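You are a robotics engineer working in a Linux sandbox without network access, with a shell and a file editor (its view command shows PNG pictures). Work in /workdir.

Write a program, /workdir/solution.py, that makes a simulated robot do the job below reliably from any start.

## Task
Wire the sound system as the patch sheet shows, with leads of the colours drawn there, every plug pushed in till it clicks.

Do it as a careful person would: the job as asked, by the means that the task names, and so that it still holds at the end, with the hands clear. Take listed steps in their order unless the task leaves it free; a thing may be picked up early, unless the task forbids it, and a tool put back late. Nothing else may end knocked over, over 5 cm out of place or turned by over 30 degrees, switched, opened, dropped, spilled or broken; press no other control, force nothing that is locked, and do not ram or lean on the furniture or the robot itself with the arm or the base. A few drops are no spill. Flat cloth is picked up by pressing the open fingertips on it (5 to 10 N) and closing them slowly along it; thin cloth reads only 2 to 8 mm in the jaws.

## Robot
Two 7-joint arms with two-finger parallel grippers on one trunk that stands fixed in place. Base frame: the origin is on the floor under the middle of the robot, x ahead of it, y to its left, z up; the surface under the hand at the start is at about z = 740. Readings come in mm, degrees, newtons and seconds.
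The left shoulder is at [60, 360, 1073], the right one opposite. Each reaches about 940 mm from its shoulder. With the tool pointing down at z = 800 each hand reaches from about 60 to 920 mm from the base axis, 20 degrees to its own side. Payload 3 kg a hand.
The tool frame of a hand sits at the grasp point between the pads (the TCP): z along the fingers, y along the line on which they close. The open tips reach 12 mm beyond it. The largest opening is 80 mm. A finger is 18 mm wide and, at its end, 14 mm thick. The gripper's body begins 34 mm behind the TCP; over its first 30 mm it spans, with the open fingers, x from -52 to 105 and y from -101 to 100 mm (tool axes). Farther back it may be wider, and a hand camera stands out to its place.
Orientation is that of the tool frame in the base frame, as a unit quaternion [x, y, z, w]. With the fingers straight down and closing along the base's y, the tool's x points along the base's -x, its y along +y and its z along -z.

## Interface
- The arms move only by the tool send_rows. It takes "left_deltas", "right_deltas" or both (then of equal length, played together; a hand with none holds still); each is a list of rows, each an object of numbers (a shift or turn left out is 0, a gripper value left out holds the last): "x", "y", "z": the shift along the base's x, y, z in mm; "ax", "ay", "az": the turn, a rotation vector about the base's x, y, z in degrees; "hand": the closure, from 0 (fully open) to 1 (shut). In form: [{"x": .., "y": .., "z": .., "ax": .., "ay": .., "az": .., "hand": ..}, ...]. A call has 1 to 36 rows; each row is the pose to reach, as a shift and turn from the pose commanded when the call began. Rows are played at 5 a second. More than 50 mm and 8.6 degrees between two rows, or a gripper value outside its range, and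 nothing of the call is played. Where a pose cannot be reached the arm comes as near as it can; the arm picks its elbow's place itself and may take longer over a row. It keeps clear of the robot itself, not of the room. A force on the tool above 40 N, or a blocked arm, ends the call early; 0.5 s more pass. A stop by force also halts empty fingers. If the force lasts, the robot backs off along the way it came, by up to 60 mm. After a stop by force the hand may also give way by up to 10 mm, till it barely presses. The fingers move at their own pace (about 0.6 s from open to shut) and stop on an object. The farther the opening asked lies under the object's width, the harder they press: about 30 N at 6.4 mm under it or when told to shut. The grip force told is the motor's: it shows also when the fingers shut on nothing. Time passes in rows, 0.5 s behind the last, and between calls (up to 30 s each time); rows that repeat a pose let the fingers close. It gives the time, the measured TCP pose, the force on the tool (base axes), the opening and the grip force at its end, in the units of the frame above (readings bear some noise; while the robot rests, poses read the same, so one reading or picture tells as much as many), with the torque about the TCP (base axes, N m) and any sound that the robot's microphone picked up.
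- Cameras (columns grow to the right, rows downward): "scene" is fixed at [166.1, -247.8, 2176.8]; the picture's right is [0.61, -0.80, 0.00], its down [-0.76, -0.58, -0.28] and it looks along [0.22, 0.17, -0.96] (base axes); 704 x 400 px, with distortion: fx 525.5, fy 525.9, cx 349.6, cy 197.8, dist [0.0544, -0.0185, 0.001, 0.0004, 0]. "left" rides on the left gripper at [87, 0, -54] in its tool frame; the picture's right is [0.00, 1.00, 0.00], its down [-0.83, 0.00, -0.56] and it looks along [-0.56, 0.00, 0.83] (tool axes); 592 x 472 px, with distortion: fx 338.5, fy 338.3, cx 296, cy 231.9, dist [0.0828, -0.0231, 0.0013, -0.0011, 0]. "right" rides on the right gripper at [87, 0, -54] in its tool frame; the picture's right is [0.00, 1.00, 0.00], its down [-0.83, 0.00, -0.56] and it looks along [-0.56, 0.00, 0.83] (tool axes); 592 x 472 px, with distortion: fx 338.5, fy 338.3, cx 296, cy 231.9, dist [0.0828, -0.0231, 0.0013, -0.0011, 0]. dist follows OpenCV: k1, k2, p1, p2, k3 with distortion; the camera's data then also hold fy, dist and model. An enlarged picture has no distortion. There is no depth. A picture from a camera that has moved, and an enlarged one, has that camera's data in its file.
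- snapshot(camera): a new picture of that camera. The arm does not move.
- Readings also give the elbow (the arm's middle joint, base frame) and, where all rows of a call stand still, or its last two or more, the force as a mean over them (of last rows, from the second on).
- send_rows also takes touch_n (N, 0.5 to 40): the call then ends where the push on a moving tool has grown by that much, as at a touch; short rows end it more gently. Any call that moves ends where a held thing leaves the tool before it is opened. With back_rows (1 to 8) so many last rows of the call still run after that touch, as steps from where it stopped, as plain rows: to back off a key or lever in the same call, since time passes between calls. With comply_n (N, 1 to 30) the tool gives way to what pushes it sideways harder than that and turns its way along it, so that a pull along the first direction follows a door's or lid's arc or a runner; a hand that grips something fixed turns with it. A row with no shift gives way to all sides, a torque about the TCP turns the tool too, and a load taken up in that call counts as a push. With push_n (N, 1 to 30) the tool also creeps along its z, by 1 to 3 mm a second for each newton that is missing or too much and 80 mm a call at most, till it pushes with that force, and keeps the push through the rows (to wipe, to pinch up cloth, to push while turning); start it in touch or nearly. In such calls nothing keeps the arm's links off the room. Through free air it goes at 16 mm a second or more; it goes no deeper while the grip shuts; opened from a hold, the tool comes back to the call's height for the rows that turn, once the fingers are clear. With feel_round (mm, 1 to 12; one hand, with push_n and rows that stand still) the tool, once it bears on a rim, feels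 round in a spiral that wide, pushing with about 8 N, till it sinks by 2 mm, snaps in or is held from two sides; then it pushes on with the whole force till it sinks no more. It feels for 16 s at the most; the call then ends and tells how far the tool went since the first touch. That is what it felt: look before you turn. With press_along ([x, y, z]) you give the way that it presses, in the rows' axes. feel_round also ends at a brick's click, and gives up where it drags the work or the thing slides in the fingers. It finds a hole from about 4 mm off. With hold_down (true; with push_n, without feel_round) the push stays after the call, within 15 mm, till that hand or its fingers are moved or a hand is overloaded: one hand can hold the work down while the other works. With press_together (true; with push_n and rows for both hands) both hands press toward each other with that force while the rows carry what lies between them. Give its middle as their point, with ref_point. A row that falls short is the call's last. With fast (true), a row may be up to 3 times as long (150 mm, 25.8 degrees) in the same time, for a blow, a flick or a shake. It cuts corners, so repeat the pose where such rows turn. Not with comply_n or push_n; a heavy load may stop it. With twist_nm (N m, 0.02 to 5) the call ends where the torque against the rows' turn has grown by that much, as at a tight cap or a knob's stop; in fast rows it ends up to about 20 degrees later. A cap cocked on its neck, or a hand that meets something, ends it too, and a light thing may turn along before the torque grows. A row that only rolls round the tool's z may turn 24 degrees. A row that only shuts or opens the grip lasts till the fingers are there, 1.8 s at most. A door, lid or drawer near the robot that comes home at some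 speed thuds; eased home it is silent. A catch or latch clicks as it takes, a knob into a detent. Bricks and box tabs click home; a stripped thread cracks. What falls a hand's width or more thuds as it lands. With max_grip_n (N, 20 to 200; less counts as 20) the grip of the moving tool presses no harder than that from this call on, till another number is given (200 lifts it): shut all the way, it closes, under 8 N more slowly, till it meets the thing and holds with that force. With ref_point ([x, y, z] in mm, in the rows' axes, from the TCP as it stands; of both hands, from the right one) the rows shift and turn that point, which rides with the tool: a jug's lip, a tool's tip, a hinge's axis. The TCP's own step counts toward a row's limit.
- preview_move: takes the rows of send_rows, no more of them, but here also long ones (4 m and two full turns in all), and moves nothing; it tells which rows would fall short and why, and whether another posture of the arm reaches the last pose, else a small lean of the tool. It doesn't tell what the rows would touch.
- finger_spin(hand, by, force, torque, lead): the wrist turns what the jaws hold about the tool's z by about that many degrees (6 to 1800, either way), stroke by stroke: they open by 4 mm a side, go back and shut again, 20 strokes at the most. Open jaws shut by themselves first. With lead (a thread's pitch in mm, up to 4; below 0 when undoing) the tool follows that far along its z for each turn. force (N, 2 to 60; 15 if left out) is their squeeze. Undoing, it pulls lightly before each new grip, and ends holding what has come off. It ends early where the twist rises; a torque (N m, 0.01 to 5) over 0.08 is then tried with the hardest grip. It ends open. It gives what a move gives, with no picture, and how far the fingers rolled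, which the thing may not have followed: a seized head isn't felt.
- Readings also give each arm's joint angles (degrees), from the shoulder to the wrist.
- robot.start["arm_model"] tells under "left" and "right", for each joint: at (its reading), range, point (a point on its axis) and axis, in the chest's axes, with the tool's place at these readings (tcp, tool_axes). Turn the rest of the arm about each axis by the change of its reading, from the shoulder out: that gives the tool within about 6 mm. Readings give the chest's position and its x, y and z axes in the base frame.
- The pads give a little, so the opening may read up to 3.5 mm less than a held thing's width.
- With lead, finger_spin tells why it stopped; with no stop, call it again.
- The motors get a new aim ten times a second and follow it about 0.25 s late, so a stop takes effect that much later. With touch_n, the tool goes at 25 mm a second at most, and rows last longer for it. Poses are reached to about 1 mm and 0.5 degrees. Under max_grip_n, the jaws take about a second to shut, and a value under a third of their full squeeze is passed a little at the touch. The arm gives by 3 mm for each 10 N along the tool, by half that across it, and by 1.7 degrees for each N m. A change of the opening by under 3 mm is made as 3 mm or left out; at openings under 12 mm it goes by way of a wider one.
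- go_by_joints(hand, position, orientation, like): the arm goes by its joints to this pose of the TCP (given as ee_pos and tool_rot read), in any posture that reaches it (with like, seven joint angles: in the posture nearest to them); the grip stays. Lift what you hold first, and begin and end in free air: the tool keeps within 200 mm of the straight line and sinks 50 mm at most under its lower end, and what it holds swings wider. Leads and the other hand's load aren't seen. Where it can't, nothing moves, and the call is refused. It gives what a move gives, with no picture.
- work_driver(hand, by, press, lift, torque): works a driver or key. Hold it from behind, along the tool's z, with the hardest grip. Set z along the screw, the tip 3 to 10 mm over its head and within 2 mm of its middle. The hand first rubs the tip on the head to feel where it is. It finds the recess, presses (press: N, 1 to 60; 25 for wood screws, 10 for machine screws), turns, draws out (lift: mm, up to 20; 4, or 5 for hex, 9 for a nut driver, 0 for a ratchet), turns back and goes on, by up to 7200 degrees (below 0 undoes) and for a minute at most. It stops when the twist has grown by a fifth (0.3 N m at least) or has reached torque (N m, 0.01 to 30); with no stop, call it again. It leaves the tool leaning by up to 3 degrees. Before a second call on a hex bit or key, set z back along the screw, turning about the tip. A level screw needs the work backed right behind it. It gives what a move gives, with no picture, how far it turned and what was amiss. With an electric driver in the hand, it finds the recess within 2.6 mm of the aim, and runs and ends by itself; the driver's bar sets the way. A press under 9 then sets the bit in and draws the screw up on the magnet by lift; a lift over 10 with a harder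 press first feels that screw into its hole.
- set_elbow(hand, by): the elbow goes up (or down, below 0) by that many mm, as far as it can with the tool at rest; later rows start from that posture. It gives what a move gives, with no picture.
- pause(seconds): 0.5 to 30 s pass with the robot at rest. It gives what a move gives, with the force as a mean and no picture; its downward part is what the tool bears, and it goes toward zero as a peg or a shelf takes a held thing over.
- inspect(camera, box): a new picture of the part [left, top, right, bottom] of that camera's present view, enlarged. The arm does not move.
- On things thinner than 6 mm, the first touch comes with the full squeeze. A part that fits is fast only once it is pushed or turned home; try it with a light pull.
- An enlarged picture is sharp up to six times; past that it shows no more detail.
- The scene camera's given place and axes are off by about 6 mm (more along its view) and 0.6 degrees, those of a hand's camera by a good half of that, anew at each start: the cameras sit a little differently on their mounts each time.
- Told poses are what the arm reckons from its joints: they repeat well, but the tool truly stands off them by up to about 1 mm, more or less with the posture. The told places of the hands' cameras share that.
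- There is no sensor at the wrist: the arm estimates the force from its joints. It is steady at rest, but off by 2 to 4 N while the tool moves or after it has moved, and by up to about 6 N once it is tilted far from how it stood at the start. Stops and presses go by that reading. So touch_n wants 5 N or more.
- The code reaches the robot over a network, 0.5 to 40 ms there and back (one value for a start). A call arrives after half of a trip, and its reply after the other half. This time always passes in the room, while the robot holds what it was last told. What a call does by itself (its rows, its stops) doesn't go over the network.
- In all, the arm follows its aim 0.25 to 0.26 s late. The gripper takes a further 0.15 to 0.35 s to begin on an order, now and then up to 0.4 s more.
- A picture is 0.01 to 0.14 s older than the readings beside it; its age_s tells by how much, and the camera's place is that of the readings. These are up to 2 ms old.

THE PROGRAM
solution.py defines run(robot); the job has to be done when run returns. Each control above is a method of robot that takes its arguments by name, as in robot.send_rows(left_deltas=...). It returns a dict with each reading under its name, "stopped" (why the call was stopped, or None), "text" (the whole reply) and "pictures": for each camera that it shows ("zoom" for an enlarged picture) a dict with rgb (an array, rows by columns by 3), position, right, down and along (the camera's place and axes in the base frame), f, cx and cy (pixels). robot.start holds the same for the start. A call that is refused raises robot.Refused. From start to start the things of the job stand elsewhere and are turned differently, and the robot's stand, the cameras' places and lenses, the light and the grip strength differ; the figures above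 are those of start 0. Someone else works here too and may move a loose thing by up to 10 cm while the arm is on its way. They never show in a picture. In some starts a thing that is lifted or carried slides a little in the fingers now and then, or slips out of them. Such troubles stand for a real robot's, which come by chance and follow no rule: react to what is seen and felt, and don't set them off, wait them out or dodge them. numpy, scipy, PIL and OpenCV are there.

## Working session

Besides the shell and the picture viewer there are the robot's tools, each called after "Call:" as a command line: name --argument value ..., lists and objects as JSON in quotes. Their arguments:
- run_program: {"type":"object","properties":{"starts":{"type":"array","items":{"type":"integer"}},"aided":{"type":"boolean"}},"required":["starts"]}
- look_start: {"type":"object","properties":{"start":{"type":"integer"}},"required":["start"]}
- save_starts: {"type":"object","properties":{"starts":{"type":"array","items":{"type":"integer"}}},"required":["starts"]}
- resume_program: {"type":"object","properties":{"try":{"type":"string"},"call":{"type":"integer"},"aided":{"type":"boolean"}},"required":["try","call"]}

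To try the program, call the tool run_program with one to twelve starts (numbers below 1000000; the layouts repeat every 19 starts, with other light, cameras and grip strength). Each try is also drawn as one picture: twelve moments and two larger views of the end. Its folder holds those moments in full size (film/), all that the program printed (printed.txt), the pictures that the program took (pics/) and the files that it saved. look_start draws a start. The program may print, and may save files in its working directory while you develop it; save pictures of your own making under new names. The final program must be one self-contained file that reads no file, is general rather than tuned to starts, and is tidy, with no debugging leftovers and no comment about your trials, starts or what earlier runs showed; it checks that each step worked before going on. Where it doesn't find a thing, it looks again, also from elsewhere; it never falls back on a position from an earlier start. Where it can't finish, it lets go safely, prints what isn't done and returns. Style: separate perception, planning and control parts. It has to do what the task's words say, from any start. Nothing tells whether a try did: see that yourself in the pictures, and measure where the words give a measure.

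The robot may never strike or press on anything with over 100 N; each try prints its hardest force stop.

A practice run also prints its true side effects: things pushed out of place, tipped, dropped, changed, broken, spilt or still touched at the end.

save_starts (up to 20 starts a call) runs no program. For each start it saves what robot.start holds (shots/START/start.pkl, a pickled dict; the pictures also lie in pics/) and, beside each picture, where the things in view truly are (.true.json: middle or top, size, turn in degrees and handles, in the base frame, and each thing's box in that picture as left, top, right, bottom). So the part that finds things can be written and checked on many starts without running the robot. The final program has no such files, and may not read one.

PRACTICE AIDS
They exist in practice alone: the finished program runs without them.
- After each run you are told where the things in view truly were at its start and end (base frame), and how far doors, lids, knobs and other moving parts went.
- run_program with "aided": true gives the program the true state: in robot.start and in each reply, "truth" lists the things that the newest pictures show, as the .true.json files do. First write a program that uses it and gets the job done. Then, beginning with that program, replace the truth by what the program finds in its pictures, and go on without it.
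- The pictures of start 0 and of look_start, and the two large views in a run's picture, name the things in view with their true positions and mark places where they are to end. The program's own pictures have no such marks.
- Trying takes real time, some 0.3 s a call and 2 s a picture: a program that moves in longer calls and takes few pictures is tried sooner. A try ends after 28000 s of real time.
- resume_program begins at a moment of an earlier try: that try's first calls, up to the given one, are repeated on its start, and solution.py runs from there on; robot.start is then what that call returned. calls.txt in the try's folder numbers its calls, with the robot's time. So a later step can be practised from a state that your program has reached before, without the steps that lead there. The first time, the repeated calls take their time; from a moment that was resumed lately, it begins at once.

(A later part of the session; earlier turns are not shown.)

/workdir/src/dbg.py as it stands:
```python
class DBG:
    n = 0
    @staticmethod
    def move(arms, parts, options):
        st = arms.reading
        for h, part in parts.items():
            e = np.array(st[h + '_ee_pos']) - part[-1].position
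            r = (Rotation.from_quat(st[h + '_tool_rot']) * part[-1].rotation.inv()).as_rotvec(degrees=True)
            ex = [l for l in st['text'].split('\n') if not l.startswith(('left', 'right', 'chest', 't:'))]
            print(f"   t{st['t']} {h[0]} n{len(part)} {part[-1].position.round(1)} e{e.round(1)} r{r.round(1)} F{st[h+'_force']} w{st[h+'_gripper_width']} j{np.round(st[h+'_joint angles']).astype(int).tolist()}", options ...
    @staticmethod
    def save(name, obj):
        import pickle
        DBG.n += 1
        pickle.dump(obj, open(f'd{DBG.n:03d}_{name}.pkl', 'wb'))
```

View /workdir/v/m.png

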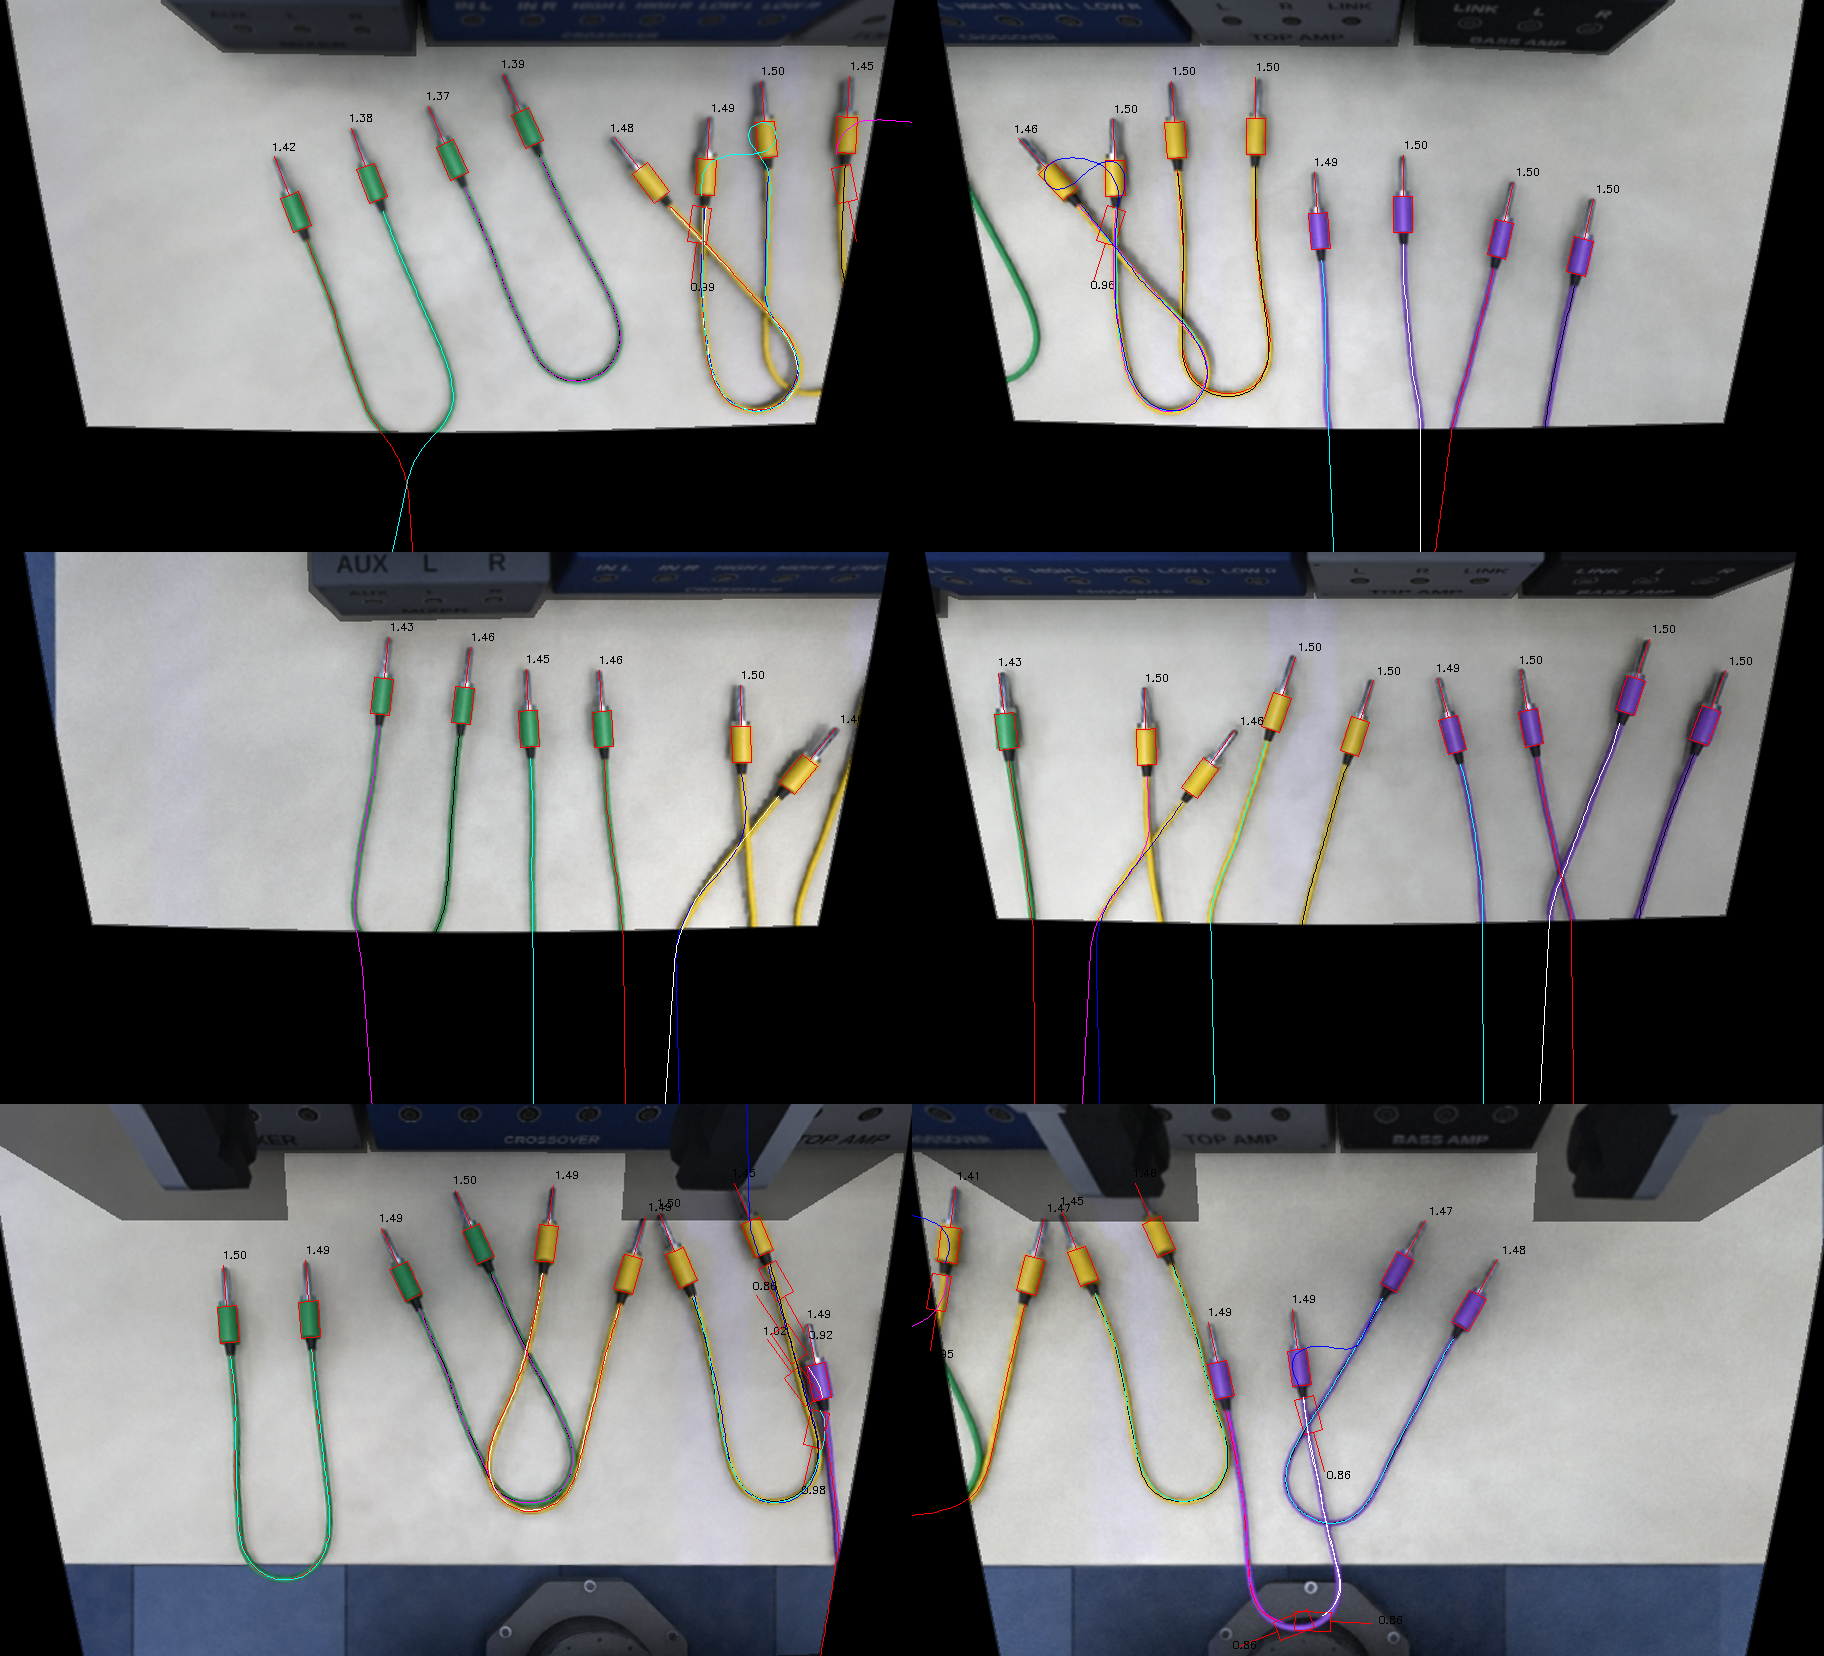

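```bash
cd /workdir && ls && ls src runs && cat build.py && cat src/a_base.py
```

```text
build.py
dev.py
lib.py
mont.py
pics
runs
shots
solution.py
src
start0
t1.py
t2.py
t_survey.py
v
viz.py
runs:
002_start1
003_start0
004_start0
005_start0
006_start1
006_start14
006_start18
006_start5

src:
a_base.py
b_row.py
c_sheet.py
d_leads.py
dbg.py
y_arm.py
import sys,glob,re
final='final' in sys.argv
extra=[a for a in sys.argv[1:] if a.endswith('.py')]
files=sorted(glob.glob('/workdir/src/[a-z]_*.py'))
txt=''.join(open(f).read() for f in files)
if final:
    txt=''.join(l for l in txt.splitlines(True) if not l.rstrip().endswith('#D'))
else:
    txt+='\n\n'+open('/workdir/src/dbg.py').read()+''.join(open(f).read() for f in extra)
out='/workdir/lib.py' if 'lib' in sys.argv else '/workdir/solution.py'
open(out,'w').write(txt.rstrip()+'\n')
"""Wires the sound system as its patch sheet shows.

Perception reads the sheet and finds the sockets, the plugs and the cords with the hand cameras.
Planning picks the next plug and a grasp that meets nothing else. Control picks the plug up, pushes
it in till it clicks and checks each step. Lengths are in mm and angles in degrees, in the base
frame unless said otherwise.
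"""
import itertools
from dataclasses import dataclass, field

import cv2
import numpy as np
from scipy import ndimage, optimize
from scipy.spatial import cKDTree
from scipy.spatial.transform import Rotation

HANDS = ("left", "right")
UP = np.array([0.0, 0.0, 1.0])
TABLE_Z = 740.0
CAMERA_IN_TOOL = np.array([87.0, 0.0, -54.0])
CAMERA_LEAN = 34.0            # between the hand camera's line of sight and the fingers
FULL_OPENING = 80.0

UNIT_HEIGHT = 87.0
SOCKET_HEIGHT = 46.0
SOCKET_PITCH = 45.0
UNIT_MARGIN = 34.0            # from a unit's outer socket to its side

BARREL_RADIUS = 8.0
BARREL_HALF = 15.0            # places on a plug are counted from the barrel's middle, toward the tip
SHOULDER_AT = 19.0
TIP_AT = 49.0
BOOT_END_AT = -25.0
PIN_RADIUS = 3.2
CORD_RADIUS = 2.5


# ----------------------------------------------------------------------------------------------
# Geometry
# ----------------------------------------------------------------------------------------------

def unit(vector):
    vector = np.asarray(vector, float)
    return vector / max(np.linalg.norm(vector), 1e-9)


def heading(yaw):
    """The level direction at this angle from the base's x."""
    return np.array([np.cos(np.radians(yaw)), np.sin(np.radians(yaw)), 0.0])


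def yaw_of(vector):
    return float(np.degrees(np.arctan2(vector[1], vector[0])))


def wrap(angle):
    return (angle + 180.0) % 360.0 - 180.0


def tool_rotation(yaw, tilt):
    """Fingers down and leaning by tilt toward the heading yaw, with the camera behind them."""
    return Rotation.from_euler("ZY", [yaw, 180.0 - tilt], degrees=True)


@dataclass
class Pose:
    position: np.ndarray
    rotation: Rotation

    def shifted(self, shift):
        return Pose(self.position + shift, self.rotation)

    def to_base(self, points):
        return self.position + self.rotation.apply(np.array(points, float))

    def to_tool(self, points):
        return self.rotation.inv().apply(np.asarray(points, float) - self.position)


def viewing_pose(target, yaw, tilt, distance):
    """The tool pose whose camera has the target in the middle of its picture."""
    rotation = tool_rotation(yaw, tilt)
    lean = np.radians(tilt + CAMERA_LEAN)
    sight = np.sin(lean) * heading(yaw) - np.cos(lean) * UP
    return Pose(target - distance * sight - rotation.apply(CAMERA_IN_TOOL), rotation)


@dataclass
class Row:
    """The line on the table along which the units' fronts stand."""
    origin: np.ndarray
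    yaw: float

    def point(self, left, before=0.0, up=0.0):
        return self.origin + left * heading(self.yaw + 90) - before * heading(self.yaw) + up * UP

    def left(self, points):
        return (np.asarray(points)[..., :2] - self.origin[:2]) @ heading(self.yaw + 90)[:2]

    def before(self, points):
        return (self.origin[:2] - np.asarray(points)[..., :2]) @ heading(self.yaw)[:2]


@dataclass
class Unit:
    """A box with a level row of sockets in its front, counted from the left."""
    middle: np.ndarray        # of the row of sockets
    yaw: float                # the way into them
    count: int
    pitch: float

    def socket(self, index):
        return self.middle + ((self.count - 1) / 2 - index) * self.pitch * heading(self.yaw + 90)

    def front(self):
        return Row(np.r_[self.middle[:2], TABLE_Z], self.yaw)

    def half_width(self):
        return (self.count - 1) / 2 * self.pitch + UNIT_MARGIN


# ----------------------------------------------------------------------------------------------
# Perception: cameras
# ----------------------------------------------------------------------------------------------

class View:
    """A picture with its camera model; mount corrects the camera's told place (shift, turn)."""

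    def __init__(self, picture, mount=None):
        self.picture = picture
        self.rgb = np.ascontiguousarray(picture["rgb"], dtype=np.uint8)
        u, _, vt = np.linalg.svd(np.array([picture[k] for k in ("right", "down", "along")], float))
        self.told_axes = u @ vt
        self.told_position = np.array(picture["position"], float)
        self.matrix = np.array([[picture["f"], 0, picture["cx"]],
                                [0, picture.get("fy", picture["f"]), picture["cy"]], [0, 0, 1.0]])
        self.distortion = np.array(picture.get("dist", np.zeros(5)), float)
        self.set_mount(np.zeros(6) if mount is None else mount)

    def set_mount(self, mount):
        self.position = self.told_position + mount[:3] @ self.told_axes
        self.axes = Rotation.from_rotvec(mount[3:], degrees=True).as_matrix() @ self.told_axes

    def project(self, points):
        """Pixels of the points; those far out of sight get a place outside the picture."""
        local = (np.asarray(points, float) - self.position) @ self.axes.T
        depth = np.maximum(local[..., 2], 1e-3)
        x, y = (np.clip(local[..., k] / depth, -1.3, 1.3) for k in (0, 1))
        k1, k2, p1, p2, k3 = self.distortion
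        r2 = x * x + y * y
        gain = 1 + r2 * (k1 + r2 * (k2 + r2 * k3))
        bent = (x * gain + 2 * p1 * x * y + p2 * (r2 + 2 * x * x),
                y * gain + 2 * p2 * x * y + p1 * (r2 + 2 * y * y))
        return np.stack([self.matrix[k, k] * bent[k] + self.matrix[k, 2] for k in (0, 1)], -1)

    def rays(self, pixels):
        flat = cv2.undistortPoints(np.array(pixels, float).reshape(-1, 1, 2), self.matrix, self.distortion)
        return np.c_[flat[:, 0], np.ones(len(flat))] @ self.axes

    def on_plane(self, pixels, point, normal):
        rays = self.rays(pixels)
        return self.position + rays * (((point - self.position) @ normal) / (rays @ normal))[:, None]

    def at_height(self, points, z):
        """Slides points along their lines of sight to the height z."""
        rays = np.asarray(points, float) - self.position
        return self.position + rays * ((z - self.position[2]) / rays[..., 2])[..., None]

    def flatten(self, corner, down, across, shape):
        """The picture as it lies on a plane, and which of its cells the camera sees."""
        rows, columns = np.indices(shape)
        points = corner + rows[..., None] * down + columns[..., None] * across
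        pixels = self.project(points).astype(np.float32)
        image = cv2.remap(self.rgb, pixels[..., 0], pixels[..., 1], cv2.INTER_LINEAR)
        height, width = self.rgb.shape[:2]
        seen = ((pixels >= 1) & (pixels <= [width - 2, height - 2])).all(-1)
        return image, seen & ~self.behind_fingers(points)

    def behind_fingers(self, points):
        """Whether the wide open fingers may hide the points."""
        local = (points - self.told_position) @ self.told_axes.T
        x, y = np.abs(local[..., 0] / local[..., 2]), local[..., 1] / local[..., 2]
        return (x > 0.31) & (y > 0.255 + np.maximum(0.0, 0.62 * (x - 0.62)))

    def box_around(self, points):
        pixels = self.project(points)
        height, width = self.rgb.shape[:2]
        low = np.clip(np.floor(pixels.min(0)), 0, [width - 20, height - 20])
        high = np.clip(np.ceil(pixels.max(0)), low + 20, [width, height])
        return [int(v) for v in (*low, *high)]


def hsv(rgb):
    """Hue in degrees, saturation and value of a picture that runs from 0 to about 1."""
    return cv2.split(cv2.cvtColor(np.asarray(rgb, np.float32), cv2.COLOR_RGB2HSV))


def balanced(rgb, where):
    """The picture scaled so that the pale surface that fills most of where comes out white."""
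    pixels = rgb[where].astype(np.float32)
    pixels = pixels[pixels.sum(1) >= np.percentile(pixels.sum(1), 55)] if len(pixels) else np.full((1, 3), 255.0)
    return rgb.astype(np.float32) / np.maximum(np.median(pixels, 0), 20).astype(np.float32)


def blue_mask(image):
    hue, saturation, value = hsv(cv2.GaussianBlur(image, (0, 0), 1.0))
    return (np.abs(wrap(hue - 224)) < 16) & (saturation > 0.52) & (value > 0.3)


def sample(image, rows, columns):
    """The picture's values between its pixels."""
    shape = np.shape(rows)
    places = [np.asarray(a, np.float32).reshape(-1, shape[-1]) for a in (columns, rows)]
    return cv2.remap(image, *places, cv2.INTER_LINEAR).reshape(shape + image.shape[2:])
```

```bash
cd /workdir && cat src/b_row.py src/c_sheet.py
```

```text
# ----------------------------------------------------------------------------------------------
# Perception: the units and their sockets
# ----------------------------------------------------------------------------------------------

def find_row(views):
    """The row of units, from the blue one as seen from above and before it."""
    corner, step, shape = np.array([420.0, -500.0, TABLE_Z]), 2.0, (300, 550)
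    foot = []
    for view in views:
        image, seen = view.flatten(corner, [step, 0, 0], [0, step, 0], shape)
        image = balanced(image, seen & (np.arange(shape[0]) < 110)[:, None])
        blue = ndimage.binary_opening(blue_mask(image) & seen, np.ones((3, 3)))
        pale = image.min(-1) > 0.35
        for column in range(shape[1]):
            rows = np.flatnonzero(blue[:, column])
            if len(rows) > 12 and rows[0] > 14 and pale[rows[0] - 14:rows[0] - 6, column].mean() > 0.7:
                foot.append(corner[:2] + step * np.array([rows[0], column]))
    if len(foot) < 60:
        return None
    foot = np.array(foot)
    best_score, edge = 0.0, None
    for yaw in np.arange(-25.0, 25.1, 0.5):
        depth = foot @ heading(yaw)[:2]
        for level in np.unique(np.round(depth / 2)) * 2:
            score = np.maximum(0, 1 - ((depth - level) / 5) ** 2)
            if score.sum() > best_score:
                best_score, edge = score.sum(), foot[score > 0]
    yaw = -np.degrees(np.arctan(np.polyfit(edge[:, 1], edge[:, 0], 1)[0]))
    row = Row(np.r_[edge.mean(0), TABLE_Z], yaw)
    low, high = np.percentile(row.left(edge), [1, 99])
    return Row(row.point((low + high) / 2), yaw) if 200 < high - low < 400 else None


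def ring_response(image, step, blur=0.45):
    """How much each cell of a flattened front looks like the middle of a socket, from -1 to 1."""
    half = int(8.4 / step)
    radius = step * np.hypot(*np.mgrid[-half - 6:half + 7, -half - 6:half + 7])
    pattern = np.select([radius < 3.7, radius < 4.4, radius < 7.35, radius < 8.6], [0.15, 0.8, 0.0, 1.0], 0.5)
    pattern = cv2.GaussianBlur(pattern.astype(np.float32), (0, 0), blur / step)[6:-6, 6:-6]
    weight = (radius[6:-6, 6:-6] < 8.3).astype(np.float32)
    weight /= weight.sum()
    pattern = pattern - (pattern * weight).sum()
    grey = image.astype(np.float32).mean(-1)
    grey -= grey.mean()
    spread = cv2.filter2D(grey * grey, -1, weight) - cv2.filter2D(grey, -1, weight) ** 2
    return cv2.filter2D(grey, -1, pattern * weight) / np.sqrt((spread + 6.0) * (pattern ** 2 * weight).sum())


def centre_ring(view, guess, yaw, reach=2.5):
    """The pixel of the socket's middle near the guess, and how well it matches."""
    step = 0.2
    half = int((reach + 9) / step)
    down, across = -step * UP, -step * heading(yaw + 90)
    image, _ = view.flatten(guess - half * (down + across), down, across, (2 * half + 1,) * 2)
    inner = int(reach / step)
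    response = ring_response(image, step)[half - inner:half + inner + 1, half - inner:half + inner + 1]
    row, column = np.unravel_index(np.argmax(response[1:-1, 1:-1]), (2 * inner - 1,) * 2)
    patch = response[row:row + 3, column:column + 3]
    fine = [np.clip((a - c) / min(2 * (a - 2 * b + c), -1e-6), -1, 1) for a, b, c in (patch[:, 1], patch[1])]
    place = guess + (row + 1 - inner + fine[0]) * down + (column + 1 - inner + fine[1]) * across
    return view.project(place), float(patch[1, 1])


def find_rings(view, row, socket_z, depths=range(-20, 61, 10)):
    """The sockets in a picture, each as (pixel, place); depths are tried before the row."""
    step, found = 0.5, []
    middle = row.left(view.position)
    for depth in depths:
        corner = row.point(middle + 400, depth, socket_z - TABLE_Z + 18)
        down, across = -step * UP, -step * heading(row.yaw + 90)
        image, seen = view.flatten(corner, down, across, (73, 1600))
        response = ring_response(image, step) * ndimage.minimum_filter(seen, 35, mode="constant")
        for r, c in np.argwhere((response > 0.5) & (response == ndimage.maximum_filter(response, 15))):
            found.append((response[r, c], view.at_height(corner + r * down + c * across, socket_z)))
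    rings, tried = [], []
    for _, place in sorted(found, key=lambda item: -item[0]):
        pixel = view.project(place)
        if all(np.linalg.norm(pixel - other) > 6 for other in tried):
            tried.append(pixel)
            pixel, match = centre_ring(view, place, row.yaw)
            if match > 0.68:
                rings.append((pixel, view.on_plane([pixel], socket_z * UP, UP)[0]))
    return rings


def group_sockets(places, row, counts):
    """Sorts sightings into units with these numbers of sockets. Gives each its (unit, socket), or None."""
    left, before = row.left(places), row.before(places)
    order, clusters = np.argsort(-left), []
    for k in order:
        home = [c for c in clusters if abs(left[c].mean() - left[k]) < 11 and abs(before[c].mean() - before[k]) < 11]
        if home:
            home[0].append(k)
        else:
            clusters.append([k])
    middles = np.array([[left[c].mean(), before[c].mean()] for c in clusters])
    chains = []
    for k in sorted(range(len(clusters)), key=lambda k: -middles[k, 0]):
        home = [c for c in chains if np.linalg.norm(middles[c[-1]] - middles[k] - [SOCKET_PITCH, 0]) < 9]
        if home:
            home[0].append(k)
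        else:
            chains.append([k])
    chains = sorted(chains, key=lambda chain: -sum(len(clusters[k]) for k in chain))[:len(counts)]
    chains.sort(key=lambda chain: -middles[chain[0], 0])
    if [len(chain) for chain in chains] != list(counts):
        return None
    return {k: (u, s) for u, chain in enumerate(chains) for s, c in enumerate(chain) for k in clusters[c]}


def adjust(sightings, counts, row):
    """Fits the units' places and both cameras' mounts to the sightings (hand, view, pixel, place, label)."""
    def unpack(values):
        mounts = dict(zip(HANDS, values[:12].reshape(2, 6)))
        poses = values[14:].reshape(-1, 3)
        return mounts, [Unit(np.r_[pose[:2], values[12]], pose[2], count, values[13])
                        for pose, count in zip(poses, counts)]

    def misfit(values):
        mounts, units = unpack(values)
        parts = [values[:12] / np.tile([3, 3, 3, 0.3, 0.3, 0.3], 2), [(values[12] - TABLE_Z - SOCKET_HEIGHT) / 0.7]]
        for view, (hand, pixels, labels) in by_view.items():
            view.set_mount(mounts[hand])
            parts.append((view.project([units[u].socket(s) for u, s in labels]) - pixels).ravel() / 0.6)
        return np.concatenate(parts)

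    by_view = {}
    for hand, view, pixel, _, label in sightings:
        entry = by_view.setdefault(view, (hand, [], []))
        entry[1].append(pixel)
        entry[2].append(label)
    first = [np.r_[np.mean([place[:2] + (s - (count - 1) / 2) * SOCKET_PITCH * heading(row.yaw + 90)[:2]
                            for *_, place, (owner, s) in sightings if owner == u], 0), row.yaw]
             for u, count in enumerate(counts)]
    start = np.r_[np.zeros(12), TABLE_Z + SOCKET_HEIGHT, SOCKET_PITCH, np.ravel(first)]
    fit = optimize.least_squares(misfit, start, loss="soft_l1")
    return (*unpack(fit.x), float(np.median(np.abs(fit.fun[13:]))))


# ----------------------------------------------------------------------------------------------
# Perception: the patch sheet
# ----------------------------------------------------------------------------------------------

@dataclass
class Link:
    """One line of the sheet: its colour (an index into the hues) and its sockets as (unit, socket)."""
    colour: int
    ends: tuple


@dataclass
class Sheet:
    counts: list
    hues: list
    links: list


def upright_sheet(view):
    """The picture turned upright and balanced on the paper, and the box of the blue block drawn on it."""
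    rgb = view.rgb[::-1, ::-1]
    image = balanced(rgb, rgb.max(-1) - rgb.min(-1) < 0.35 * rgb.max(-1))
    labels, _ = ndimage.label(ndimage.binary_opening(blue_mask(image), np.ones((2, 2))))
    best = None
    for rows, columns in ndimage.find_objects(labels):
        height, width = rows.stop - rows.start, columns.stop - columns.start
        below = image[rows.stop + 3:rows.stop + height, columns].min(-1)
        above = image[max(rows.start - 5, 0):max(rows.start - 2, 0), columns].min(-1)
        on_paper = below.size and above.size and np.median(below) > 0.55 and np.median(above) > 0.55
        if on_paper and width > 50 and 1.4 < width / height < 3.5 and (best is None or width > best[2]):
            best = columns.start, rows.start, width, height
    return image, best


def sheet_box(view):
    """The part of a picture that holds the sheet's diagram, or None."""
    _, block = upright_sheet(view)
    if block is None:
        return None
    left, top, width, height = block
    rows, columns = view.rgb.shape[:2]
    box = (columns - left - 2.5 * width, rows - top - 3.4 * height,
           columns - left + 0.85 * width, rows - top + 0.5 * height)
    return [int(v) for v in np.clip(box, 0, [columns, rows] * 2)]


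def sheet_symbols(image, block):
    """The sockets drawn in the blocks, as (column, row) from left to right: dark dots in light rings."""
    _, top, width, height = block
    grey = cv2.GaussianBlur(image.mean(-1), (0, 0), width / 400)
    rows, columns = np.mgrid[top + 0.6 * height:top + 1.05 * height:0.5, 0:grey.shape[1]:0.5]
    best = np.full(rows.shape, -1.0)
    for radius in width * np.array([0.034, 0.037, 0.040]):
        steps = []
        for angle in np.radians(np.arange(-30, 211, 30)):
            ring, dot = (sample(grey, rows - r * np.sin(angle), columns + r * np.cos(angle))
                         for r in (radius, 0.62 * radius))
            steps.append((ring - dot) / (ring + 0.25))
        best = np.maximum(best, np.sort(steps, 0)[:3].mean(0))
    peaks = (best > 0.12) & (best == ndimage.maximum_filter(best, int(width * 0.2)))
    found = np.c_[columns[peaks], rows[peaks]]
    lines = [np.polyfit(*found[list(pair)].T, 1) for pair in itertools.combinations(range(len(found)), 2)
             if np.ptp(found[list(pair), 0]) > width]
    on_line = [np.abs(np.polyval(line, found[:, 0]) - found[:, 1]) < 0.02 * width for line in lines]
    found = found[max(on_line, key=np.sum)] if lines else found[:0]
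    return found[np.argsort(found[:, 0])]


def line_bottom(mask, column, row, width):
    """Follows a drawn line downward, across the lines that cross it, to where it runs level."""
    last, reach = row, int(np.ceil(0.03 * width))
    while row < min(last + 0.06 * width, mask.shape[0] - 1):
        row += 1
        middle = int(round(column))
        near = np.flatnonzero(mask[row, max(middle - reach, 0):middle + reach + 1]) + max(middle - reach, 0)
        if np.any(np.abs(near - column) < 0.6 * reach):
            last = row
            if len(near) < 1.2 * reach:
                column += np.clip(near.mean() - column, -0.4, 0.4)
    return np.array([column, last])


def read_sheet(view):
    """The units' numbers of sockets and the coloured lines between them, or None if they don't add up."""
    image, block = upright_sheet(view)
    symbols = sheet_symbols(image, block) if block else []
    if len(symbols) < 4:
        return None
    width, height = block[2:]
    gaps = np.diff(symbols[:, 0])
    owners = np.r_[0, np.cumsum(gaps > 1.3 * np.median(gaps))]
    slope = np.polyfit(*symbols.T, 1)[0]
    hue, saturation, value = hsv(cv2.GaussianBlur(image, (0, 0), 0.7))
    inked = (saturation > 0.35) & (value > 0.25)
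    hues, masks, ends = [], [], []
    for k, (column, row) in enumerate(symbols):
        below = np.s_[int(row + 0.27 * height):int(row + 0.4 * height), int(column) - 2:int(column) + 4]
        if inked[below].mean() < 0.25:
            continue
        tint = float(np.median(hue[below][inked[below]]))
        if all(abs(wrap(tint - other)) > 20 for other in hues):
            hues.append(tint)
            masks.append(inked & (np.abs(wrap(hue - tint)) < 20))
        colour = int(np.argmin(np.abs(wrap(tint - np.array(hues)))))
        bottom = line_bottom(masks[colour], column, int(row + 0.27 * height), width)
        label = int(owners[k]), int(k - np.argmax(owners == owners[k]))
        ends.append((colour, bottom[1] - slope * bottom[0], bottom, label))
    ends.sort(key=lambda end: end[:2])
    links = []
    for first, second in zip(ends[::2], ends[1::2]):
        between = np.linspace(first[2], second[2], 30)[5:-5].astype(int)
        drawn = np.mean([masks[first[0]][r - int(0.05 * width):r + int(0.03 * width), c].any() for c, r in between])
        if first[0] != second[0] or abs(first[1] - second[1]) > 0.15 * height or drawn < 0.6:
            return None
        links.append(Link(first[0], tuple(sorted((first[3], second[3])))))
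    return Sheet(np.bincount(owners).tolist(), hues, links) if links and len(ends) % 2 == 0 else None
```

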